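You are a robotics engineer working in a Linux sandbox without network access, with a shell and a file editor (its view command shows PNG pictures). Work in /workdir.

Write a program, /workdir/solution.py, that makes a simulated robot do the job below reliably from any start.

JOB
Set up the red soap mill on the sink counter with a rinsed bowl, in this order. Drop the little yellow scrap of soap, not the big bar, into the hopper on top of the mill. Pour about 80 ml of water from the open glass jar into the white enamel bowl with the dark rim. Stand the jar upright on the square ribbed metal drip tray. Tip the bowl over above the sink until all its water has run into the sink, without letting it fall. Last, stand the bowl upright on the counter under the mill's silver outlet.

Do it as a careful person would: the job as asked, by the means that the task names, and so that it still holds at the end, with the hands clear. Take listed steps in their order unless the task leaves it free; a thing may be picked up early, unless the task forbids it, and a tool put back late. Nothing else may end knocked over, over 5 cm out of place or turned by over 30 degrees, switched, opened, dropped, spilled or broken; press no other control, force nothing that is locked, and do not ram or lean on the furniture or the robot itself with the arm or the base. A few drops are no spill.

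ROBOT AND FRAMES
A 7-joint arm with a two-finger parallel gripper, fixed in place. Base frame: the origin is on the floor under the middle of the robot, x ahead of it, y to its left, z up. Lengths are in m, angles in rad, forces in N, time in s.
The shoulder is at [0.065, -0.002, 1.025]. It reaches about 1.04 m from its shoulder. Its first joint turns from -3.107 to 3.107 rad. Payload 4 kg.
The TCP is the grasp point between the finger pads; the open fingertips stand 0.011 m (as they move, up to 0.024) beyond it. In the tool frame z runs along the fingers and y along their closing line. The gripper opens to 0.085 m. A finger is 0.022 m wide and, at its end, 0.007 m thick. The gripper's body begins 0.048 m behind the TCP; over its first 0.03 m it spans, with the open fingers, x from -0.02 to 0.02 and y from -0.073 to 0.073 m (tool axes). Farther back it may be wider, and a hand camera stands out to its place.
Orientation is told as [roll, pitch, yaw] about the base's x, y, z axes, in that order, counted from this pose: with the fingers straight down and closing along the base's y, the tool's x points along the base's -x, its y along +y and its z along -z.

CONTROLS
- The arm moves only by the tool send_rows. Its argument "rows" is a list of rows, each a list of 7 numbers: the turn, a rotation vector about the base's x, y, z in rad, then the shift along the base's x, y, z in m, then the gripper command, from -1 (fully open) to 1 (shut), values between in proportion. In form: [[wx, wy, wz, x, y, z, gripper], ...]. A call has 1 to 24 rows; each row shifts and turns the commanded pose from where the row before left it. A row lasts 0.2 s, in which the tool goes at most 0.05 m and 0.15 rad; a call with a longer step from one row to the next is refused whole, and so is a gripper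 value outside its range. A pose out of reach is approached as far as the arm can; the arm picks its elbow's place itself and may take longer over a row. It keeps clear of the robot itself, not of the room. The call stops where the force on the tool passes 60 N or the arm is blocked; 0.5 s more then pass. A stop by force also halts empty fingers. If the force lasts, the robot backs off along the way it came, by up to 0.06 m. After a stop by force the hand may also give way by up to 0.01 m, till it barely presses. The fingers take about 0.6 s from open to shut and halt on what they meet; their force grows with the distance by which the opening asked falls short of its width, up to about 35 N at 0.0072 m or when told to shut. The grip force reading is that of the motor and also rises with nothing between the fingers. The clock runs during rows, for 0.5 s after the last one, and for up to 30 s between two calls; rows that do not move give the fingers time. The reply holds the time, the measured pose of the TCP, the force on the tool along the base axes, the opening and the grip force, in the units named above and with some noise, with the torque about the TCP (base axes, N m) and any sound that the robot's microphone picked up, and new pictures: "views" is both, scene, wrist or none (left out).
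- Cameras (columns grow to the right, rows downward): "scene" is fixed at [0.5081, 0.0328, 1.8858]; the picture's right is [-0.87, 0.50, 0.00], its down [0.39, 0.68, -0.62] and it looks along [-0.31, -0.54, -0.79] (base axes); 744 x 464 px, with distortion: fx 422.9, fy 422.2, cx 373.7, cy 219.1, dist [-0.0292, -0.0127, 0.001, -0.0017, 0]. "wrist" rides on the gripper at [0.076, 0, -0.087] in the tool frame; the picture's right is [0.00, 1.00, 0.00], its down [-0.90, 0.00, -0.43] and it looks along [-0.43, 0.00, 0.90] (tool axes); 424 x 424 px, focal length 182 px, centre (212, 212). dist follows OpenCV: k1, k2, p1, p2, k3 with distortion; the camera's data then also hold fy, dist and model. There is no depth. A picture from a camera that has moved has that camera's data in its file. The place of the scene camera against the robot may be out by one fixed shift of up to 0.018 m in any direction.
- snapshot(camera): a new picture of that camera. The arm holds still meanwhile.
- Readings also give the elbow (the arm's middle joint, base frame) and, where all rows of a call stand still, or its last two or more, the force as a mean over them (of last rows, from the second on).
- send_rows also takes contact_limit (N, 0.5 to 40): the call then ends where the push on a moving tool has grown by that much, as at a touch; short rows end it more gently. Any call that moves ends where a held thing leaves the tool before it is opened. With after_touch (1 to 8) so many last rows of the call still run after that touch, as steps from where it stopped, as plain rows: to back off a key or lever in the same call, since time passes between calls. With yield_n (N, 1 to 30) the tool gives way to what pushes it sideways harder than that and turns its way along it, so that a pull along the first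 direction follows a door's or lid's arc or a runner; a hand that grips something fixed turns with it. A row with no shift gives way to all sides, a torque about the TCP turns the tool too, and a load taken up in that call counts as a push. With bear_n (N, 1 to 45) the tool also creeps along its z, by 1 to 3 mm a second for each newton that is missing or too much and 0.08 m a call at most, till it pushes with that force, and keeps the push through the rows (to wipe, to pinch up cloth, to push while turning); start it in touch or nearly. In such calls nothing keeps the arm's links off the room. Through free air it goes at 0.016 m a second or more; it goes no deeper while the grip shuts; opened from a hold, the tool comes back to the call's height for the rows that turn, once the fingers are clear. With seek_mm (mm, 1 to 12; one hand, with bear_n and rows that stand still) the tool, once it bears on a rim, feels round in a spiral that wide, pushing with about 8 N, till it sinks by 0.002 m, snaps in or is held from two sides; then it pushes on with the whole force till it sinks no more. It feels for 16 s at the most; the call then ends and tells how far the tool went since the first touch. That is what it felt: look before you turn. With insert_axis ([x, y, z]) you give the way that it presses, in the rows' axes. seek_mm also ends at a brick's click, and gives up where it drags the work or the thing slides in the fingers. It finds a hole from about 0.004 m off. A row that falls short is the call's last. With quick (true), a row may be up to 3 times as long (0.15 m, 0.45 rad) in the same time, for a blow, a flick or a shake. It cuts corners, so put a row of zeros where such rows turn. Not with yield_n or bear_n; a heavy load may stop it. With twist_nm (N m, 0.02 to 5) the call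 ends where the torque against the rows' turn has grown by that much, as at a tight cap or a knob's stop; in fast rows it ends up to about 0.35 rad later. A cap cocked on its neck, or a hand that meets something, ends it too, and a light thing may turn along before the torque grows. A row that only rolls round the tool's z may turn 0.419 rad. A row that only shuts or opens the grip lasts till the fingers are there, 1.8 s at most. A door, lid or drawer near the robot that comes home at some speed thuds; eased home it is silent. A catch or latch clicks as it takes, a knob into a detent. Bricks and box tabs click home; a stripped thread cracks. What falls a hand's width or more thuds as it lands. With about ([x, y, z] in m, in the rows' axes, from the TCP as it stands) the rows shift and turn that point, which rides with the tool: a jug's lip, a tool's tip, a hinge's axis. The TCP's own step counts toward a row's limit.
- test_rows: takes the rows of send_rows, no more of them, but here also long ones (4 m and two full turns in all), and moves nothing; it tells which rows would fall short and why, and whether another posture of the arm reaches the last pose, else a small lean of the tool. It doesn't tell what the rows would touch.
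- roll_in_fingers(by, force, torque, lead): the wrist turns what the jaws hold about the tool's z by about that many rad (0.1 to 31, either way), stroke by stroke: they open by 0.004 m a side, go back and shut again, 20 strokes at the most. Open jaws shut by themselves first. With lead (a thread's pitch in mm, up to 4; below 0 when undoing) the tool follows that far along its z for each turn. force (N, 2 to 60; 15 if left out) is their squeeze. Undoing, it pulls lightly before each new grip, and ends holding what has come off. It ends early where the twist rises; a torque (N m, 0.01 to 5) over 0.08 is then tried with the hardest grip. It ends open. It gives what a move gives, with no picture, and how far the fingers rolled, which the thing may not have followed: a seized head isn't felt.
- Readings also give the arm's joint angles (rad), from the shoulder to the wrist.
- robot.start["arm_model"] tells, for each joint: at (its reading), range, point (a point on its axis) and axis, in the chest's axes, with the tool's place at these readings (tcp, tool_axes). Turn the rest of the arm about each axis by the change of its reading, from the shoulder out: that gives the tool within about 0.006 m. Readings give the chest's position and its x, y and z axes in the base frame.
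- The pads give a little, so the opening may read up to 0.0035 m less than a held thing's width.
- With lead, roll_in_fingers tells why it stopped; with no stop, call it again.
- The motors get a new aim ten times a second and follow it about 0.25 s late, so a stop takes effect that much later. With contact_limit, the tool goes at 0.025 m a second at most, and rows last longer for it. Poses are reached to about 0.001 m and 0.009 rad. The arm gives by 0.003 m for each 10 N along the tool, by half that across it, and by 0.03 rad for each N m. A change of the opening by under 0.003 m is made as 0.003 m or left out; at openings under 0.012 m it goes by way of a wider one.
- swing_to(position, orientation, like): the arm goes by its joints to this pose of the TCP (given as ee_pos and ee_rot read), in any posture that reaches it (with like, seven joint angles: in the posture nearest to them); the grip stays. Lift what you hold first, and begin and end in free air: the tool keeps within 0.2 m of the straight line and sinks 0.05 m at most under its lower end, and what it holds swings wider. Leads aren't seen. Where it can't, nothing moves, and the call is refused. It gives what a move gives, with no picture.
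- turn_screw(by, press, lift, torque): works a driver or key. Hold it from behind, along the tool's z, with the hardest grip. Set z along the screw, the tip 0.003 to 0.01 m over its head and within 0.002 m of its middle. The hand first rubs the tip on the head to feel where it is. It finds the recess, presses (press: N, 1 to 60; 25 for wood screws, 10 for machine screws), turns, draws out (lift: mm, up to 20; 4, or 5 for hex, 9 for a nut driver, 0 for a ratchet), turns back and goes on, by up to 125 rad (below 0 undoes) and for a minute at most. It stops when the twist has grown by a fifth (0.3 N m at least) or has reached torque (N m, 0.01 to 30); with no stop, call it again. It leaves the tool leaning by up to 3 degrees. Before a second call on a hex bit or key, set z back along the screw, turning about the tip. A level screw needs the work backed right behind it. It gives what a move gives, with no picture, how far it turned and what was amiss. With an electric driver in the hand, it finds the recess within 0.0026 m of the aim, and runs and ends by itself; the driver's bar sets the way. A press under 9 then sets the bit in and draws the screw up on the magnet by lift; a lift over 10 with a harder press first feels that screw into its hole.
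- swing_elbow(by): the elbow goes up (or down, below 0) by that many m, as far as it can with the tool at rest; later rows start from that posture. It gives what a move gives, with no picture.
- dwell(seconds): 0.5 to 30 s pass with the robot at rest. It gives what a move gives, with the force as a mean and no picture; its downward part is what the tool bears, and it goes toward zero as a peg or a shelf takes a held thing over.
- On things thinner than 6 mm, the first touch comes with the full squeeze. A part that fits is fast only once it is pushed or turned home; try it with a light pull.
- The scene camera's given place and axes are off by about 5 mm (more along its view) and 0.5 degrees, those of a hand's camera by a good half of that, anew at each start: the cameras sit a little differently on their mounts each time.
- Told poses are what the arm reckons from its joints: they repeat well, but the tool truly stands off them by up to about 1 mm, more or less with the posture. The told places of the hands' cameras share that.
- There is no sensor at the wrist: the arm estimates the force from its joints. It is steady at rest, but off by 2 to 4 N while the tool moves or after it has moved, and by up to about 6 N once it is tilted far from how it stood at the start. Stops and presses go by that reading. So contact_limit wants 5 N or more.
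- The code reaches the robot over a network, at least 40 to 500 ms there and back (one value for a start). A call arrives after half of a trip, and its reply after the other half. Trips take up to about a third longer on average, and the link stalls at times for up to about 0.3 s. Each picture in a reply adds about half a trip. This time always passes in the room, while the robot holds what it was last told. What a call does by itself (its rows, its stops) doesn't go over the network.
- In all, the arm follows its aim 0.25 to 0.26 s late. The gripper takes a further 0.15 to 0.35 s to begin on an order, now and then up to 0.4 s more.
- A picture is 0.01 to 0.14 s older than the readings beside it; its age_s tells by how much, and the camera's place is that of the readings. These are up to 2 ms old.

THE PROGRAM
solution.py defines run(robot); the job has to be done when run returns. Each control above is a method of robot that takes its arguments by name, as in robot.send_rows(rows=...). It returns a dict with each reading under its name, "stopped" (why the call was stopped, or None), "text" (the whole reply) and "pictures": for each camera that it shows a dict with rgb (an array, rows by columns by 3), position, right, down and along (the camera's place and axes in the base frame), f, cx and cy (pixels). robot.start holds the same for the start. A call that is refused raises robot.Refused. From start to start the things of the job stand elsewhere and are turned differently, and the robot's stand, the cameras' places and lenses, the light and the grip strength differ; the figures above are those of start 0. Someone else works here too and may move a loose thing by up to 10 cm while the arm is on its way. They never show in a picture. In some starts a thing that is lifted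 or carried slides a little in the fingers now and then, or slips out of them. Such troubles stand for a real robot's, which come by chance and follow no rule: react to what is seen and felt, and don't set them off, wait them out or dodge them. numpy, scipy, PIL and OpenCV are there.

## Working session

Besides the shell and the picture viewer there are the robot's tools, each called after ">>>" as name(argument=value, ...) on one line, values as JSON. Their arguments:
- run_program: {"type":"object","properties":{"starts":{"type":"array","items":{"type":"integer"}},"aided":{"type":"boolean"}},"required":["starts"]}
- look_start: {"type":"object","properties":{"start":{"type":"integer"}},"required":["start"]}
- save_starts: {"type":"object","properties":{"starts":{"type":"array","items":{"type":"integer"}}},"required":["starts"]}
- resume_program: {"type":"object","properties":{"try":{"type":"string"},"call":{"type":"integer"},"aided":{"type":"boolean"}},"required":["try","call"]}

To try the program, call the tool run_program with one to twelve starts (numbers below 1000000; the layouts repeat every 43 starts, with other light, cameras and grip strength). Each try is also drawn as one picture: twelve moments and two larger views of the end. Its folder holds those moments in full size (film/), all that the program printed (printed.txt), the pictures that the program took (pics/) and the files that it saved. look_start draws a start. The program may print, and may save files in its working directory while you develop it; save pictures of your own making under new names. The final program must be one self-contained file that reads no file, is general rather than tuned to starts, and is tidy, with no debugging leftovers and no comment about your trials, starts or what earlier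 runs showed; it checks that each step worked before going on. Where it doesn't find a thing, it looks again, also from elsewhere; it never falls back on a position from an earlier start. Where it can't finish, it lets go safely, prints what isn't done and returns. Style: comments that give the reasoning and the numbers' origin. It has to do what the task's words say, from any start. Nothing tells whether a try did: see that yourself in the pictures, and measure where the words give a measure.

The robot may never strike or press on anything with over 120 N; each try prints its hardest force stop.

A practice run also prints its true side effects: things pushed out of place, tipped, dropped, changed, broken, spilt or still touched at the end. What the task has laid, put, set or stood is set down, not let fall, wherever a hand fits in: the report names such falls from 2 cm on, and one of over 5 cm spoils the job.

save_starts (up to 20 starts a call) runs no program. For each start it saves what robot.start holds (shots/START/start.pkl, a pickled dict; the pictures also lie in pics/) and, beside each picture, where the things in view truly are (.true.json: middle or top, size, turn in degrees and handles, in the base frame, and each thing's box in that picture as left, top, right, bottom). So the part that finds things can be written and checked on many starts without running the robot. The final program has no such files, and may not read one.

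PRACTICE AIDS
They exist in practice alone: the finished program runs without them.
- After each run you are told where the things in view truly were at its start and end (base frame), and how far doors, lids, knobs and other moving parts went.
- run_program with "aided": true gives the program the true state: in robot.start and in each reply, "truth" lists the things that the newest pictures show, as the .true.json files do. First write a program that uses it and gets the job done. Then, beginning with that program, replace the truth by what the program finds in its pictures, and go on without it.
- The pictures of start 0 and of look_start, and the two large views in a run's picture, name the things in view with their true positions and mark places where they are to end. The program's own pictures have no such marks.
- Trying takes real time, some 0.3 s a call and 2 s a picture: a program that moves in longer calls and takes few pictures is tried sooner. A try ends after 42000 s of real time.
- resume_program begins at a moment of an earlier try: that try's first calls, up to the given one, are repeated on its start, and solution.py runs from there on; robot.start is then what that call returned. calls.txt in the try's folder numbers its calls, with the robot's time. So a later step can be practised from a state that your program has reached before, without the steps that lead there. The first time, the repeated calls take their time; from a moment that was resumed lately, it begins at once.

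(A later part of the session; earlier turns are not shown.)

```bash
cd /workdir && sed -n 900,1330p solution.py
```

```text
def tips(ways, arm, places, count, tilts=TIP_TILTS):
    """Carry the bowl over the basin, which spans x = +-0.22 and y = 0.13 to 0.49, and tip it away
    from the fingers so that they stay dry. The lip stays 9 cm or more inside the basin."""
    space = Space(arm, places, HELD_WIDTH['bowl'], load='bowl')
    ways = ways.fork(facing=EVERY_20, sink_x=[0.11, 0.04, -0.1], sink_y=[0.23, 0.28], off=[0, -0.7, 0.7])
    ways.toward = ways.facing + np.pi + ways.off
    swing = np.abs(wrap(ways.facing - bearing(ways.load_pose()[1][:, :, 0])))
    # The water runs on ahead of the lip, and the bowl behind it shall be over the basin too.
    for ahead in (0.06, -BOWL_R):
        x, y, _ = (vec(ways.sink_x, ways.sink_y, 0) + ahead * heading(ways.toward - places['room'][2])).T
        ways.cost = ways.cost + 30 * np.maximum(np.maximum(np.abs(x) - 0.15, 0.2 - y), 0)
    ways.cost = ways.cost + 0.2 * swing + 0.8 * np.abs(ways.off)
    ways = ways.keep(swing < 2.6).best(40 * count)
    for tilt in tilts[[0, -1]]:
        ways = ways.reachable(space, *tip_pose(ways, places['room'], tilt))
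    ways = ways.promising(count, each=np.c_[ways.q, ways.facing])
    ways = ways.carried(space, *tip_pose(ways, places['room'], 0))
    return there_and_back(ways, space, lambda w, tilt: tip_pose(w, places['room'], tilt), tilts[1:])


def outlet_spot(places):
    return to_world(places['mill'], [OUTLET_X, 0, COUNTER_Z])


def outlet_stands(ways, arm, places, count):
    ways = ways.fork(facing=EVERY_15)
    ways.spot = np.tile(outlet_spot(places), (len(ways), 1))
    return set_downs(ways, arm, places, 'bowl', count)


def varied(ways, count):
    """The best of the ways, as unlike in their grips as they can be."""
    ways.outlook = np.zeros(len(ways))
    return ways.promising(count, each=np.c_[ways.grip_R[:, :, 2], ways.flip])


def jar_ways(arm, places):
    """Grips on the jar from which the pour and the tray can both be reached."""
    ways = pours(varied(jar_grips(arm, places), 60), arm, places, 300)
    return tray_stands(varied(ways, 30), arm, places, 200)


def bowl_ways(arm, places):
    """Grips on the bowl from which the sink and the mill can both be reached."""
    ways = tips(varied(bowl_grips(arm, places), 50), arm, places, 300)
    return outlet_stands(varied(ways, 40), arm, places, 200)


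def spot_stands(ways, arm, places, name, spot):
    ways = ways.fork(facing=EVERY_15)
    ways.spot = np.tile(foot(spot), (len(ways), 1))
    return set_downs(ways, arm, places, name, 150)


def free_spots(places, name, near):
    """Up to five spots on the counter beside the sink with much room round them, 8 cm or more apart."""
    spots = to_world(places['room'], grid(np.arange(0.34, 0.86, 0.02), np.arange(0.08, 0.3, 0.02),
                                          [COUNTER_Z + 0.01]))
    room = np.min([solid.distance(spots + z * UP) for solid in solids_at(places, ('room', name))
                   for z in (0, 0.13)], 0)
    merit = np.minimum(room, 0.16) - 0.05 * norm(spots - near)
    merit[room < LOAD_RADIUS[name] + 0.02] = -np.inf
    for _ in range(5):
        if np.isfinite(merit.max()):
            spot = spots[np.argmax(merit)]
            merit[norm(spots - spot) < 0.08] = -np.inf
            yield vec(spot[0], spot[1], 0)


def clearing(arm, places, wanted, names):
    """Which of these things to move, to which spot and by which grips, so that the wanted step
    finds a way."""
    for name in names:
        for spot in free_spots(places, name, foot(places[name])):
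            def ways(arm, places):
                grips = jar_grips(arm, places, MOVING_GRIPS) if name == 'jar' else bowl_grips(arm, places)
                return spot_stands(varied(grips, 30), arm, places, name, spot)
            try:
                ways(arm, places)
                wanted(arm, {**places, name: spot})
                return name, spot, ways
            except Failed:
                continue
    raise Cramped('things stand too close for the hand, and there is no way to make room')
# ---------------------------------------------------------------------------------- pictures

class View:
    """A picture with its camera. Colours are taken as differences of logarithms and only ever
    compared across an edge, so exposure and colour cast drop out."""

    def __init__(self, picture, robot_balls, mount=np.zeros(6)):
        """mount: the camera's shift and turn from its given place, in its own axes."""
        axes = np.array([picture[key] for key in ('right', 'down', 'along')]).T
        self.position, self.axes = picture['position'] + axes @ mount[:3], axes @ turn(mount[3:])
        self.f = np.float32([picture['f'], picture.get('fy', picture['f'])])
        self.centre = np.float32([picture['cx'], picture['cy']]) - 0.5
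        rgb = np.float32(picture['rgb'])
        if 'dist' in picture:
            K = np.array([[self.f[0], 0, self.centre[0]], [0, self.f[1], self.centre[1]], [0, 0, 1]])
            maps = cv2.initUndistortRectifyMap(K, np.array(picture['dist']), None, K, rgb.shape[1::-1],
                                               cv2.CV_32FC1)
            rgb = cv2.remap(rgb, *maps, cv2.INTER_CUBIC, borderMode=cv2.BORDER_REPLICATE).clip(0)
        r, g, b = np.log(rgb + 15).transpose(2, 0, 1)   # the 15 quiets the grain in dark parts
        self.colours = {'red': r - g, 'blue': b - r, 'yellow': g - b - np.abs(r - g),
                        'green': g - (r + b) / 2, 'dark': -(r + g + b) / 3}
        # Dark, with thin glints filled in: the tray's rim and ribs shine.
        self.colours['matt'] = cv2.morphologyEx(self.colours['dark'], cv2.MORPH_CLOSE,
                                                cv2.getStructuringElement(cv2.MORPH_ELLIPSE, (9, 9)))
        # Water is blue-green and darker than the white counter. In this mix, fitted to pictures of
        # the jar, its edge shows before any background, and the label's edge hardly does.
        self.colours['wet'] = self.colours['blue'] + 0.5 * self.colours['green'] + 0.15 * self.colours['dark']
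        self.blurred = {}
        self.robot = np.zeros(r.shape, np.uint8)
        for *centre, radius in robot_balls:
            outline = self.project(centre + radius * BALL)
            if norm(centre - self.position) > radius + 0.01 and np.abs(outline).max() < 5000:
                cv2.fillConvexPoly(self.robot, cv2.convexHull(np.int32(outline)), 1)

    def pixel(self, point):
        """What a pixel spans at that distance."""
        return norm(point - self.position) / self.f[0]

    def project(self, points):
        """Pixels of points; those behind the camera come out far off the picture."""
        local = np.float32(points - self.position) @ np.float32(self.axes)
        return local[..., :2] / np.maximum(local[..., 2:], 1e-4) * self.f + self.centre

    def sample(self, colour, blur, points):
        """NaN off the picture, and for shades of grey on the robot, which is itself black and white."""
        if (colour, blur) not in self.blurred:
            image = cv2.GaussianBlur(self.colours[colour], (0, 0), blur)
            self.blurred[colour, blur] = np.where(self.robot * (colour in ('dark', 'matt')), np.nan, image)
        pixels = self.project(points).reshape(len(points), -1, 2).clip(-9, 9999)
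        return cv2.remap(self.blurred[colour, blur], pixels, None, cv2.INTER_LINEAR,
                         borderValue=np.nan).reshape(points.shape[:-1])

    def shows(self, points, solids):
        """Which points lie in the picture with neither the robot nor a solid before them."""
        free = np.isfinite(self.sample('dark', 1, points))
        line = points + np.linspace(0.02, 0.98, 50)[:, None, None] * (self.position - points)
        for solid in solids:
            free &= solid.distance(line).min(0) > 0
        return free


BALL = np.vstack([circle(np.sqrt(1 - z * z), z, 10) for z in (-0.92, -0.55, 0, 0.55, 0.92)])


def slab(x, y, z, chamfer=0.0):
    """Corners of a box with these half sizes in x and y, between the heights z."""
    return np.vstack([grid((-x, x), (chamfer - y, y - chamfer), z),
                      grid((chamfer - x, x - chamfer), (-y, y), z)])


def upright(x, radius, z):
    return np.vstack([circle(radius, height, 24) for height in z]) + [x, 0, 0]


def lying(x, radius, z):
    return upright(0, radius, x)[:, ::-1] + z * UP


class Hull:
    """A convex part, known by its corners, that has more of a colour than what lies round it.
    step: the contrast that counts as a clear edge."""

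    def __init__(self, colour, step, corners):
        self.colour, self.step, self.corners = colour, step, corners

    def sides(self, eye, centre):
        """The sides of the outline as seen from eye: their ends, and the outward normals of the
        planes through them and the eye."""
        rays = self.corners - eye
        sight = (centre - eye) / norm(centre - eye)
        across = np.linalg.svd([sight])[2][1:]
        flat = rays @ across.T / np.maximum(rays @ sight, 1e-3)[:, None]
        a = self.corners[cv2.convexHull(np.float32(1000 * flat), returnPoints=False).ravel()]
        b = np.roll(a, -1, 0)
        normals = np.cross(a - eye, b - eye)
        normals *= (np.sign(normals @ (eye - self.corners.mean(0))) / (norm(normals) + 1e-12))[:, None]
        return a, b, normals

    def probes(self, eye, angle, others, count):
        a, b, normals = self.sides(eye, self.corners.mean(0))
        ends = np.cumsum(norm(np.cross(a - eye, b - eye)) + 1e-12)
        at = (np.arange(count) + 0.5) / count * ends[-1]
        side = np.searchsorted(ends, at)
        share = (ends[side] - at) / np.diff(np.r_[0, ends])[side]
        points = b[side] + share[:, None] * (a - b)[side]
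        gap = angle * norm(points - eye)[:, None] * normals[side]
        free = np.ones(count, bool)
        for other in others:        # no edge shows where parts overlap
            free &= ((points + gap - eye) @ other.sides(eye, other.corners.mean(0))[2].T).max(1) > 0
        return np.array([[points - gap], [points + gap]])[:, :, free]


class Ring:
    """A level ring of round section. It has to stand out from both its sides; if it is shiny, it
    may do so either way."""

    def __init__(self, colour, step, radius, height, thickness, shiny=False):
        self.colour, self.step, self.shiny = colour, step, shiny
        self.radius, self.height, self.half = radius, height, thickness / 2

    def probes(self, eye, angle, others, count):
        points = circle(self.radius, self.height, count)
        across = np.cross(np.cross(UP, points), points - eye)
        across = np.array([across, -across]) / norm(across)[:, None]
        gap = angle * norm(points - eye)[:, None]
        return points + across * np.array([np.maximum(self.half - gap, 0), self.half + gap])[:, None]


class Lines:
    """Straight edges (from, to, toward the darker side), whatever the view."""

    def __init__(self, step, edges):
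        self.colour, self.step, self.edges = 'dark', step, np.array(edges, float)

    def probes(self, eye, angle, others, count):
        a, b, toward = self.edges.transpose(1, 0, 2)
        ends = np.cumsum(norm(b - a))
        at = (np.arange(count) + 0.5) / count * ends[-1]
        side = np.searchsorted(ends, at)
        points = b[side] + ((ends[side] - at) / norm(b - a)[side])[:, None] * (a - b)[side]
        across = np.cross((b - a)[side], points - eye)
        across *= (np.sign((across * toward[side]).sum(1)) / norm(across))[:, None]
        gap = angle * norm(points - eye)[:, None] * across
        return np.array([[points + gap], [points - gap]])


def level_edges(corners, closed, side):
    """Edges along corners in the counter's plane, darker on their left (side 1) or right (-1)."""
    a = np.c_[corners, np.zeros(len(corners))]
    return [(p, q, side * np.cross(UP, q - p)) for p, q in zip(a, np.roll(a, -1, 0) if closed else a[1:])]


# What the things look like, from their foot. The parts' sizes were fitted to close-up pictures.
SHAPES = {
    'soap': [Hull('yellow', 0.17, np.vstack([slab(0.0192, 0.0122, (0.0036, 0.0098), 0.0035),
                                             slab(0.0175, 0.0105, (0.001, 0.011), 0.003)]))],
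    'jar': [Ring('yellow', 0.08, JAR_RING_R, JAR_RING_H, 0.0033),
            Ring('dark', 0.2, JAR_RING_R, JAR_RING_H, 0.0033, shiny=True),
            Hull('green', 0.025, upright(0, JAR_R, (0.002, 0.138)))],      # the glass tints a little
    'bowl': [Ring('dark', 0.3, BOWL_R, BOWL_H + 0.0004, 0.004),
             Ring('blue', 0.08, BOWL_R, BOWL_H + 0.0004, 0.004)],
    'tray': [Hull('matt', 0.3, slab(0.0835, 0.0835, (0, 0.0128), 0.0064))],
    'pusher': [Hull('dark', 0.8, slab(0.0252, 0.0181, (0, 0.0214))),
               Hull('red', 0.5, upright(0, 0.013, (0.0624, 0.079)))],
    'mill': [Hull('red', 0.5, slab(0.0311, 0.0242, (0.15, 0.2174))),       # hopper
             Hull('red', 0.5, lying((-0.043, 0.047), 0.0352, 0.145)),      # drum
             Hull('red', 0.5, upright(0.024, 0.019, (0.01, 0.12))),        # column
             Hull('red', 0.5, upright(0.0305, 0.0488, (0, 0.0117))),       # foot
             Hull(None, 0, lying((-0.082, -0.043), 0.037, 0.145))],        # outlet
    'room': [Lines(0.25, level_edges([(-0.6, 0), (1.047, 0), (1.047, 0.5)], False, -1)
                   + level_edges([(-SINK_HALF, 0.091), (SINK_HALF, 0.091), (SINK_HALF, 0.5995),
                                  (-SINK_HALF, 0.5995)], True, 1))],
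    # The tips and the far edges of the open pads, in the tool frame.
    'pads': [Lines(0.5, [np.array(edge) * [1, side, 1] for side in (1, -1) for edge in (
        [(0.006, 0.0426, 0.0108), (-0.006, 0.0426, 0.0108), (0, 0, -1)],
        [(-0.011, 0.0426, 0.005), (-0.011, 0.0426, -0.023), (1, 0, 0)])])],
}


class Match:
    """Tells how well a shape fits a view, for poses near a given one: by the contrast between
    points gap pixels inside and outside its outline, from 0 (no edge) to nearly 1."""

    def __init__(self, view, shape, p, R, gap, count=48):
        self.view, self.blur, self.parts = view, round(0.5 * gap + 0.1, 1), []
        eye = (view.position - p) @ R
        for part in shape:
            if part.colour:
                others = [other for other in shape if isinstance(other, Hull) and other is not part
                          and other.colour in (part.colour, None)]
                probes = part.probes(eye, gap / view.f[0], others, count)
                if probes.size:
                    self.parts.append((part, np.float32(probes)))

    def edges(self, p, R):
        """For poses p, R: each probe's share."""
        found = []
        for part, probes in self.parts:
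            points = np.float32(p)[:, None] + probes.reshape(-1, 3) @ np.float32(inverse(R))
            values = self.view.sample(part.colour, self.blur, points).reshape(len(p), *probes.shape[:-1])
            contrast = (values[:, 0] - values[:, 1]) / part.step
            if isinstance(part, Ring) and part.shiny:
                contrast *= np.sign(contrast[:, :1])
            contrast = contrast.min(1)
            found.append(np.tanh(np.nan_to_num(contrast).clip(-0.1)))
        return np.hstack(found) if found else np.zeros((len(p), 1))

    def __call__(self, p, R):
        return self.edges(p, R).mean(1)

    def shown(self, p, R, solids):
        """Which probes should show at this pose."""
        if not self.parts:
            return np.zeros(1, bool)
        return self.view.shows(p + np.vstack([probes[0, 0] for _, probes in self.parts]) @ R.T, solids)


def climb(score, mean, spread, count=160, rounds=5):
    """The cross-entropy method: try values at random, narrow down on the best eighth, repeat."""
    rng, root = np.random.default_rng(0), np.diag(spread)
    for _ in range(rounds):
        tries = np.vstack([mean, mean + rng.standard_normal((count, len(mean))) @ root.T])
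        best = tries[np.argsort(-score(tries), kind='stable')[:20]]
        weights = np.log(20.5 / np.arange(1, 21))
        mean = np.average(best, 0, weights)
        root = 1.3 * np.linalg.cholesky(np.cov(best.T, aweights=weights) + np.diag(spread * 0.01 + 1e-9) ** 2)
    return mean


def standing(places):
    """The feet and axes of things at these places (x, y, yaw, height over the counter)."""
    return vec(places[..., 0], places[..., 1], COUNTER_Z + places[..., 3]), yawed(places[..., 2])


# For each thing: the height at which it shows most, its radius if its turn matters, and the score
# needed to find it anew. What is expected at a place is confirmed by half that score.
LOOKS = {'mill': (0.13, 0.05, 0.7), 'tray': (0.006, 0.1, 0.62), 'bowl': (BOWL_H, np.inf, 0.35),
         'jar': (JAR_RING_H, np.inf, 0.33), 'soap': (0.006, 0.015, 0.6), 'pusher': (0.03, 0.02, 0.55)}


class Sighting:
    """The best fit of a standing thing near a rough place: place, score (over the part of its
    outline that should show) and error (how far off it could be and fit nearly as well)."""

    def __init__(self, view, name, place, solids, base, lie):
        def posed(fits):
            return lain(*standing(fits), lie)

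        height, radius, self.needed = LOOKS[name]
        pixel = view.pixel(foot(place) + height * UP)
        fit = np.r_[place, base]
        # The cameras' errors are taken up by letting the thing float by a millimetre or two.
        for gap in (max(3, 0.004 / pixel), max(1.6, 0.0012 / pixel)):
            match = Match(view, SHAPES[name], *posed(fit), gap)
            fit = climb(lambda fits: match(*posed(fits)) - ((fits[:, 3] - base) / 0.02) ** 2,
                        fit, gap * pixel * np.array([1, 1, 1 / radius, 0.3]))
        shown = match.shown(*posed(fit), solids)
        self.place, self.lie = fit[:3], lie
        self.score = match.edges(*posed(fit[None]))[0, shown].sum() / max(shown.sum(), 0.6 * len(shown))
        far, angle, z = grid(0.0007 * 1.35 ** np.arange(13), EVERY_20, [-0.0015, 0, 0.0015]).T
        scores = match.edges(*posed(fit + np.c_[far[:, None] * heading(angle), z]))[:, shown].sum(1)
        slack = 0.1 if name == 'tray' else 0.2      # the tray's long plain edges score more evenly
        self.error = far[scores >= scores.max() - slack * abs(scores.max())].max()


def sight(view, name, place, solids, base=0.0):
    """The scrap is taken to lie flat unless it fits clearly better on its edge."""
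    seen = Sighting(view, name, place, solids, base, FLAT)
    if name == 'soap':
        on_edge = Sighting(view, name, place, solids, base, ON_EDGE)
        if on_edge.score > seen.score + 0.1:
            return on_edge
    return seen


def leads(view, name, tiles, turns):
    """Rough places where a thing may stand on these 10 cm tiles, turned by one of turns against
    its tile: the six likeliest."""
    found = []
    for tile in tiles:
        middle = foot(tile) + LOOKS[name][0] * UP
        if not view.shows(middle + circle(0.05, 0, 8), []).any():
            continue
        spacing = max(2 * view.pixel(middle), 0.003)
        steps = np.arange(spacing / 2 - 0.05, 0.05, spacing)
        feet = to_world(tile, grid(steps, steps, [COUNTER_Z]))
        for yaw in tile[2] + np.radians(turns):
            match = Match(view, SHAPES[name], foot(tile), yawed(yaw), spacing / view.pixel(middle), 20)
            scores = match(feet, yawed([yaw]))
            found.append((-scores.max(), *feet[np.argmax(scores), :2], yaw))
    return [np.array(lead[1:]) for lead in sorted(found)[:6]]


def fit_room(views, mill, gaps):
    """The mill is screwed to the counter, so it is fitted together with the counter's edges, which
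    give its turn far better than it does alone. Returns the score and both places."""
    def places(mills):
        return {'mill': mills, 'room': mills - apply(yawed(mills[..., 2]), MILL_AT)}

    def score(mills):
        at = places(mills)
        return sum(match(foot(at[name]), yawed(mills[:, 2])) for name, match in matches)

    for gap in gaps:
        matches = [(name, Match(view, SHAPES[name], foot(place), yawed(place[2]), gap, count))
                   for (name, place), count in zip(places(mill).items(), (24, 150)) for view in views]
        mill = climb(score, mill, gap * np.array([0.002, 0.002, 0.01]), count=250)
    return score(mill[None])[0], places(mill)


def mount_from(sights, doubt, gaps):
    """How a camera sits on its mount, from (view, shape, p, R) of shapes whose poses are known.
    doubt: how far it may be off, in m and rad."""
    mount, doubt = np.zeros(6), np.repeat(doubt, 3)
    for gap in gaps:
        matches = [(view, Match(view, shape, p, R, gap), p, R) for view, shape, p, R in sights]

        def score(mounts):
            total = 0
            for view, match, p, R in matches:   # moving the camera is moving the shape the other way
                back = view.axes @ turn(-mounts[:, 3:]) @ view.axes.T
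                offset = p - view.position - mounts[:, :3] @ view.axes.T
                total += match(view.position + apply(back, offset), back @ R)
            return total / len(matches) - 0.005 * ((mounts / doubt) ** 2).sum(1)

        mount = climb(score, mount, doubt * gap / gaps[0], count=300, rounds=6)
    return mount


# ---------------------------------------------------------------------------------- moving

ROW_TIME = 0.2


def eased(count):
    """Count shares of a way, the last one whole, with a soft start and end."""
    return (1 - np.cos(np.linspace(0, np.pi, count + 1)[1:])) / 2


class Motion:
    """Sends moves to the robot and keeps its last readings."""

    def __init__(self, robot):
        self.robot, self.arm = robot, Arm(robot.start)
        self.rng = np.random.default_rng(0)
```

```bash
cd /workdir && sed -n 1330,1720p solution.py
```

```text
        self.rng = np.random.default_rng(0)
        self.grip = -1.0
        self.note(robot.start)

    def note(self, reply):
        self.q, self.p = np.array(reply['joint angles']), np.array(reply['ee_pos'])
        self.R = Rotation.from_euler('xyz', reply['ee_rot']).as_matrix() @ TOOL_DOWN
        self.width = reply['width']
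        return reply.get('stopped')

    def send(self, rows, **options):
        """Tells why the robot stopped early, or None."""
        rows = np.c_[rows, np.full(len(rows), self.grip)]
        for first in range(0, len(rows), 24):
            try:
                stopped = self.note(self.robot.send_rows(rows=rows[first:first + 24].tolist(), **options))
            except self.robot.Refused as why:
                return f'refused: {why}'
            if stopped:
                return stopped
        return None

    def through(self, ps, Rs, **options):
        """Through these poses, a row for each."""
        ps, Rs = np.vstack([self.p, ps]), np.concatenate([[self.R], Rs])
        stopped = self.send(np.c_[turn_between(Rs[:-1], Rs[1:]), np.diff(ps, axis=0)], **options)
        if not stopped and (norm(self.p - ps[-1]) > 0.008 or norm(turn_between(self.R, Rs[-1])) > 0.06):
            return 'the arm fell short'
        return stopped

    def glide(self, ps, Rs, speed=0.16, spin=0.55, **options):
        """Through these poses, starting and ending softly so that water doesn't slosh."""
        ps, Rs = np.vstack([self.p, ps]), np.concatenate([[self.R], np.reshape(Rs, (-1, 3, 3))])
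        spans = np.maximum(norm(np.diff(ps, axis=0)) / speed, norm(turn_between(Rs[:-1], Rs[1:])) / spin)
        times = np.r_[0, np.cumsum(spans + 1e-6)]
        at = times[-1] * eased(int(times[-1] * np.pi / 2 / ROW_TIME) + 2)
        return self.through(np.stack([np.interp(at, times, column) for column in ps.T], 1),
                            Slerp(times, Rotation.from_matrix(Rs))(at).as_matrix(), **options)

    def go(self, ps, Rs, **options):
        stopped = self.glide(ps, Rs, **options)
        if stopped:
            raise Failed(f'a move was stopped ({stopped})')

    def follow(self, ps, Rs, **options):
        """Along a route, with a halt at each corner so that none is cut."""
        for p, R in zip(ps, Rs):
            if norm(p - self.p) > 0.0015 or norm(turn_between(self.R, R)) > 0.012:
                self.go(p, R, **options)

    def swing(self, space, end, hold):
        """By the joints to a posture. Tells whether there was a clear way."""
        refused = False
        for _ in range(4):
            vias = plan_swing(space, self.q, end, hold, self.rng, direct=not refused)
            if vias is None:
                break
            refused |= not self.swing_along([q for a, b in zip([self.q] + vias, vias)
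                                             for q in swing_legs(self.arm, a, b)])
            if self.arm.apart(end, self.q)[0] < 0.025:
                return True
        return False

    def swing_along(self, legs):
        """Through these postures while the robot keeps to them. False if it refuses the way."""
        while legs:
            (p,), (R,), _, _ = self.arm.forward(legs[0][None])
            angles = Rotation.from_matrix(R @ TOOL_DOWN).as_euler('xyz')
            try:
                stopped = self.note(self.robot.swing_to(position=p.tolist(), orientation=angles.tolist(),
                                                        like=legs[0].tolist()))
            except self.robot.Refused:      # it may still take the leg's halves
                if np.abs(legs[0] - self.q).max() < 0.2:
                    return False
                legs.insert(0, (self.q + legs[0]) / 2)
                continue
            if stopped:
                raise Failed(f'a swing was stopped ({stopped})')
            # Where two joints lie in line, the robot shares out their turn in its own way. The
            # rest of the swing has then to be checked anew.
            if np.abs(legs.pop(0) - self.q).max() > 0.2:
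                break
        return True

    def open_to(self, width):
        self.grip = float(np.clip(1 - 2 * width / OPEN, -1, 1))
        self.send(np.zeros((4, 6)))

    def wait(self, seconds):
        self.note(self.robot.dwell(seconds=seconds))


# ---------------------------------------------------------------------------------- the eyes

class Eyes:
    """Keeps places, where the things stand, up to date from the pictures."""

    def __init__(self, robot, motion):
        self.robot, self.motion = robot, motion
        self.places, self.errors, self.lies = {}, {}, {}
        self.mounts = {'wrist': np.zeros(6)}
        self.first_looks = []
        self.misses = []    # (name, place, camera's place) for each time that a thing wasn't seen

    def snapshot(self, camera):
        return self.robot.snapshot(camera=camera)['pictures'][camera]

    def view(self, camera, picture=None, load_balls=np.zeros((0, 4))):
        balls = np.vstack([self.motion.arm.balls(self.motion.q, self.motion.width), load_balls])
        return View(picture or self.snapshot(camera), balls, self.mounts.get(camera, np.zeros(6)))

    def find_room(self, pictures):
        """Look for the mill in the reddest places within the arm's reach. Tells whether it is there."""
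        views = [self.view(camera, picture) for camera, picture in pictures.items()]
        tiles = grid(np.arange(-1, 1.01, 0.03), np.arange(-1, 1.01, 0.03), [0])
        tiles = tiles[(norm(tiles) > 0.3) & (norm(tiles) < 1.05)]
        tiles[:, 2] = bearing(tiles)
        fits = []
        for view in views:
            red = np.nan_to_num(view.sample('red', 3, foot(tiles) + 0.18 * UP))
            # The robot stands before the counter, which rules out half of the turns.
            fits += [fit_room(views, lead, (12, 6, 3))
                     for lead in leads(view, 'mill', tiles[np.argsort(-red)[:25]], range(-150, 0, 20))]
        score, places = max(fits, key=lambda fit: fit[0], default=(0, None))
        if score > LOOKS['mill'][2]:
            self.places.update(places)
        return 'room' in self.places

    def calibrate_wrist(self, picture):
        """The open pads tell how the wrist camera sits; its pictures then give the room."""
        motion = self.motion
        self.first_looks.append((picture, motion.p, motion.R, motion.arm.balls(motion.q, motion.width)))
        self.mounts['wrist'] = mount = mount_from(
            [(View(picture, []), SHAPES['pads'], p, R) for picture, p, R, _ in self.first_looks],
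            (0.0025, 0.003), (6, 3, 1.5))
        if 'room' in self.places:
            views = [View(picture, balls, mount) for picture, _, _, balls in self.first_looks]
            self.places.update(fit_room(views, self.places['mill'], (8, 4, 2, 1.5))[1])

    def look(self, cameras, names, load_balls):
        pictures = {camera: self.snapshot(camera) for camera in cameras
                    if camera == 'wrist' or len(self.first_looks) >= 2}
        if len(self.first_looks) < 3:
            self.calibrate_wrist(pictures['wrist'])
        if 'scene' in pictures and 'scene' not in self.mounts:
            # The scene camera is set right by what the wrist camera has found.
            view = self.view('scene', pictures['scene'])
            self.mounts['scene'] = mount_from(
                [(view, SHAPES[name], foot(place), yawed(place[2])) for name, place in self.places.items()],
                (0.012, 0.008), (8, 4, 2, 1.5))
        views = [self.view(camera, picture, load_balls) for camera, picture in pictures.items()]
        for name in names:
            solids = [solid for solid in solids_at(self.places, [name])
                      if solid.name not in ('counter', 'drawers', 'tray')]
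            if name not in self.places:
                self.find(name, views, solids)
                continue
            view = self.check(name, views, solids)
            if view and not self.find(name, views, solids) and self.would_show(name, view):
                self.misses.append((name, self.places.pop(name), view.position))

    def would_show(self, name, view):
        """From afar the glass and the bowl's thin rim may be too faint to see. Nor is a view believed
        that has missed the thing before at this very place, where it has since been found again."""
        place = self.places[name]
        return view.pixel(foot(place)) < {'jar': 0.0018, 'bowl': 0.0022}.get(name, 1) and not any(
            missed == name and norm(at[:2] - place[:2]) < 0.01 and norm(eye - view.position) < 0.04
            for missed, at, eye in self.misses)

    def check(self, name, views, solids):
        """Check a thing in the sharpest view that should show it; return that view if it doesn't."""
        place = self.places[name]
        on_tray = (name != 'tray' and 'tray' in self.places
                   and norm(place[:2] - self.places['tray'][:2]) < TRAY_HALF)
        p, R = standing(np.r_[place, on_tray * TRAY_FLOOR])
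        for view in sorted(views, key=lambda view: view.pixel(p)):
            # Seen at less than 20 degrees, things hide each other and their distance is unsure.
            # Of the bowl's rim a short arc is enough, and from the pouring hand no more shows.
            if ((view.position - p)[2] > 0.34 * norm(view.position - p)
                    and Match(view, SHAPES[name], p, R, 2).shown(p, R, solids).mean()
                    > (0.28 if name == 'bowl' else 0.55)):
                seen = sight(view, name, place, solids, on_tray * TRAY_FLOOR)
                moved = norm(seen.place[:2] - place[:2]) > seen.error + self.errors[name] + 0.002
                if seen.score < seen.needed * (1 if moved else 0.55):
                    return view
                if moved or seen.error <= self.errors[name]:
                    self.note(name, seen.place, seen.error, seen.lie)
                break
        return None

    def find(self, name, views, solids):
        """Search the counter between the sink and its right end, short of the ledge with the big bar."""
        room, depth = self.places['room'], 0.5 if name == 'tray' else 0.4
        tiles = to_world(room, grid(np.arange(0.3, 1, 0.1), np.arange(0.05, depth, 0.1), [0])) + room[2] * UP
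        turns = {'soap': range(0, 180, 45), 'pusher': range(0, 180, 45),
                 'tray': range(0, 90, 15)}.get(name, [0])
        for view in views:
            sightings = [sight(view, name, lead, solids) for lead in leads(view, name, tiles, turns)]
            for seen in sorted(sightings, key=lambda seen: -seen.score):
                if (seen.score > seen.needed and seen.error < 0.009
                        and norm(tiles[:, :2] - seen.place[:2]).min() < 0.072):
                    self.note(name, seen.place, seen.error, seen.lie)
                    return True
        return False

    def note(self, name, place, error, lie=FLAT):
        self.places[name], self.errors[name], self.lies[name] = place, error, lie

    def in_hand(self, view, name, hold_p, hold_R):
        """How the load lies in the hand, or None if it isn't seen there. Between flat pads it can
        mostly slide along them and turn about their closing line."""
        p, R = self.motion.p, self.motion.R
        doubt = np.array([0.008, 0.002, 0.008, 0.05 if name == 'bowl' else 0.005, 0.15, 0.005])

        def holds(slips):
            spin = turn(slips[..., 3:])
            return slips[..., :3] + apply(spin, hold_p), spin @ hold_R

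        def poses(slips):
            at, axes = holds(slips)
            return p + at @ R.T, R @ axes

        def fitted(stages, free, sunk=0.0):
            slip = start = np.r_[-sunk * hold_R[:, 2], 0, 0, 0]
            for gap, share, count in stages:
                match = Match(view, SHAPES[name], *poses(slip), max(gap / pixel, 1.6))
                slip = climb(lambda slips: (match(*poses(slips))
                                            - 0.03 * np.log1p(norm(4 * (slips - start) / doubt) ** 2)),
                             slip, share * free * doubt, count)
            shown = match.shown(*poses(slip), [])
            return match.edges(*poses(slip[None]))[0, shown].sum() / max(shown.sum(), 0.4 * len(shown)), slip

        # Near where it was; then sunk through the fingers, and far and wide, which both have to fit
        # clearly better to be believed. The jar's ring tells its lean less well than the grip did,
        # so at first the jar may only shift.
        pixel, needed = view.pixel(p + R @ (hold_p + LOOKS[name][0] * hold_R[:, 2])), LOOKS[name][2]
        stages = [(0.004, 1, 1500), (0.002, 0.25, 300), (0.0008, 0.1, 300)]
        free = np.repeat([1, name != 'jar'], 3)
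        best = fitted(stages[1:], free)
        sunk = [fitted(stages[1:], free, depth) for depth in np.arange(0.006, 0.04, 0.006) if name == 'jar']
        for fits in (sunk, [fitted(stages, 1)]):
            best = max((fit for fit in fits if fit[0] > max(needed, best[0] + 0.13)),
                       key=lambda fit: fit[0], default=best)
        return holds(best[1]) if best[0] > 0.6 * needed else None

    def water_level(self, view, hold_p, hold_R, low, high):
        """The water's height in the held, upright jar if it shows between low and high, else None.
        Its surface is a disc that looks wettest at the meniscus. Going up the far wall, the level
        is where that falls off from high up, by 0.035 or more within 5 mm."""
        p, axis = self.motion.p + self.motion.R @ hold_p, self.motion.R @ hold_R[:, 2]
        levels = np.arange(low - 0.012, high + 0.006, 0.00025)
        arc = WATER_R * heading(bearing(p - view.position) + np.linspace(-0.7, 0.7, 29))
        wet = view.sample('wet', 0.5, p + levels[:, None, None] * axis + arc)
        wet = gaussian_filter1d(np.median(wet, 1), 2)
        fall = wet[:-20] - wet[20:]
        if fall.max() < 0.035:
            return None
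        top = np.argmax(np.where(fall < 0.035, -np.inf, wet[:-20] + fall))
        level = levels[top + np.argmax(wet[top:] < wet[top] - 0.03)]
        return level if low < level < high else None

    def flake_in_bowl(self, hold_p, hold_R):
        """Whether soap lies on the floor of the held bowl or low on its wall. A flake is about 0.45
        less blue than the enamel; shadows are up to 0.2."""
        spots = np.vstack([circle(r, 0.004 + 2 * max(r - 0.034, 0), 60) for r in np.arange(0, 0.045, 0.002)])
        points = self.motion.p + (hold_p + spots @ hold_R.T) @ self.motion.R.T
        blue = self.view('wrist').sample('blue', 1.5, points)
        return np.nanmedian(blue) - np.nanmin(blue) > 0.33

    def soap_in_hopper(self):
        """Yellow shows in the hopper's opening (the empty one is red and grey), and none on its rim."""
        view = self.view('wrist')
        flat = grid(np.linspace(-1.1, 1.1, 23), np.linspace(-1.1, 1.1, 23))
        points = to_world(self.places['mill'], vec(*(flat * HOPPER_HALF).T, HOPPER_Z))
        yellow = view.sample('yellow', 1, points) > np.median(view.colours['yellow']) + 0.07
        out = np.abs(flat).max(1)
        return yellow[out < 0.95].mean() > 0.03 and yellow[out > 1.05].mean() < 0.12


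# ---------------------------------------------------------------------------------- the job

THINGS = ('bowl', 'jar', 'tray', 'pusher', 'soap')
POUR_ML = 80
ML_PER_M = 2790     # of level: the jar is 59.6 mm wide inside
BRINK = POUR_TILTS[4]   # the water is still well short of the lip
MOVED = 0.005       # a thing found this far from where a plan had it calls for a new plan


def pouring_tilt(level):
    """The tilt at which the pour's 1.6 s pause leaves the water at this level, to about 1.5 mm.
    The jar lies nearly level then, so each degree counts for 4 mm."""
    return min(np.radians(88 + (0.041 - level) / 0.00395), POUR_TILTS[-1])


class Job:
    """The steps. Each can be begun again after a failure, whatever the hand then holds."""

    def __init__(self, robot):
        self.start, self.motion = robot.start, Motion(robot)
        self.arm = self.motion.arm
        self.eyes = Eyes(robot, self.motion)
        self.places = self.eyes.places
        self.wanted = list(THINGS)      # what stands on the counter and has to be kept track of
        self.held = self.hold_p = self.hold_R = None
        self.first_level = self.level = None    # of the water in the jar
        self.pours = 0

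    # ------------------------------------------------------------------------------ looking

    def look(self, cameras=('wrist', 'scene')):
        """Look from where the arm stands. Tells whether anything has moved or gone."""
        before, balls = dict(self.places), np.zeros((0, 4))
        if self.held:
            (p,), (R,) = self.here().load_pose()
            balls = np.c_[p + LOAD_BALLS[self.held][:, :3] @ R.T, LOAD_BALLS[self.held][:, 3]]
        self.eyes.look(cameras, [name for name in self.wanted if name != self.held], balls)
        return any(name not in self.places or name not in before
                   or norm(self.places[name][:2] - before[name][:2]) > MOVED
                   for name in {*before, *self.places})

    def missing(self):
        return [name for name in self.wanted if name not in self.places and name != self.held]

    def survey(self, least=0):
        """Look over the counter from one place after another till everything is found."""
        earlier = []
        for x, y in [(0.5, 0.2), (0.7, 0.2), (0.62, 0.1), (0.4, 0.25), (0.65, 0.3), (0.8, 0.12),
                     (0.55, 0.15), (0.45, 0.1)]:
            if len(earlier) >= least and not self.missing():
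                return
            target = to_world(self.places['room'], [x, y, COUNTER_Z + 0.03])
            earlier.append(self.look_down_at(target, earlier))
            self.look()
        if self.missing() == ['pusher']:    # only something to keep clear of
            self.wanted.remove('pusher')
        if self.missing():
            raise Failed("I can't find the " + ' or the '.join(self.missing()))

    def fingers_empty(self):
        """Round a load the opening reads up to 3.5 mm less than its width, as the pads give."""
        return self.motion.width < max(HELD_WIDTH[self.held] - 0.007, 0.0018)

    def check_hold(self):
        """See that the load is still in the fingers, and how it lies there now. Tells whether it
        has slid."""
        if self.fingers_empty():
            name, self.held = self.held, None
            raise Failed(f'the {name} is not in the fingers')
        hold = self.eyes.in_hand(self.eyes.view('wrist'), self.held, self.hold_p, self.hold_R)
        if hold is None:    # the opening tells that it is there, though the camera can't make it out
            return False
        seen_at = LOOKS[self.held][0]
        slid = (norm(hold[0] - self.hold_p + seen_at * (hold[1] - self.hold_R)[:, 2]) > 0.004
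                or norm(turn_between(self.hold_R, hold[1])) > 0.07)
        self.hold_p, self.hold_R = hold
        return slid

    def look_down_at(self, target, earlier):
        """Take the wrist camera to where it sees target, and return that place."""
        places = dict(self.places)
        if 'jar' in self.missing():
            places['unseen'] = places['room']
        ways = lookouts(self.arm, places, target, earlier)
        return self.swing(ways, Space(self.arm, places, self.motion.width), 0.25).camera[0]

    def shift_view(self, height, angle=0.0):
        """Up, and round about the vertical, for another view. The hand stays if that isn't clear."""
        motion = self.motion
        space = Space(self.arm, self.places, motion.width, load=self.held)
        try:
            way = self.here().straight(space, motion.p[None] + height * UP, yawed([angle]) @ motion.R)
        except Failed:
            return
        motion.go(way.p, way.R)

    # ------------------------------------------------------------------------------ handling

    def here(self):
        """The present state as a way to plan on from."""
        return Ways.one(q=self.motion.q, p=self.motion.p, R=self.motion.R, hold_p=self.hold_p,
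                        hold_R=self.hold_R).begin_route()

    def swing(self, ways, space, haste=0.1):
        """Go to the start of the best of these ways that can be got to, and return that way.
        haste: the cost of swinging a joint by one radian."""
        ways.cost = ways.cost + haste * np.abs(ways.first_q - self.motion.q).max(1)
        ways = ways.best(5, each=np.round(ways.first_q / 0.3))
        for i in range(len(ways)):
            if self.motion.swing(space, ways.first_q[i], (self.hold_p, self.hold_R)):
                return ways[[i]]
        raise Failed('there is no clear way for the arm')
```

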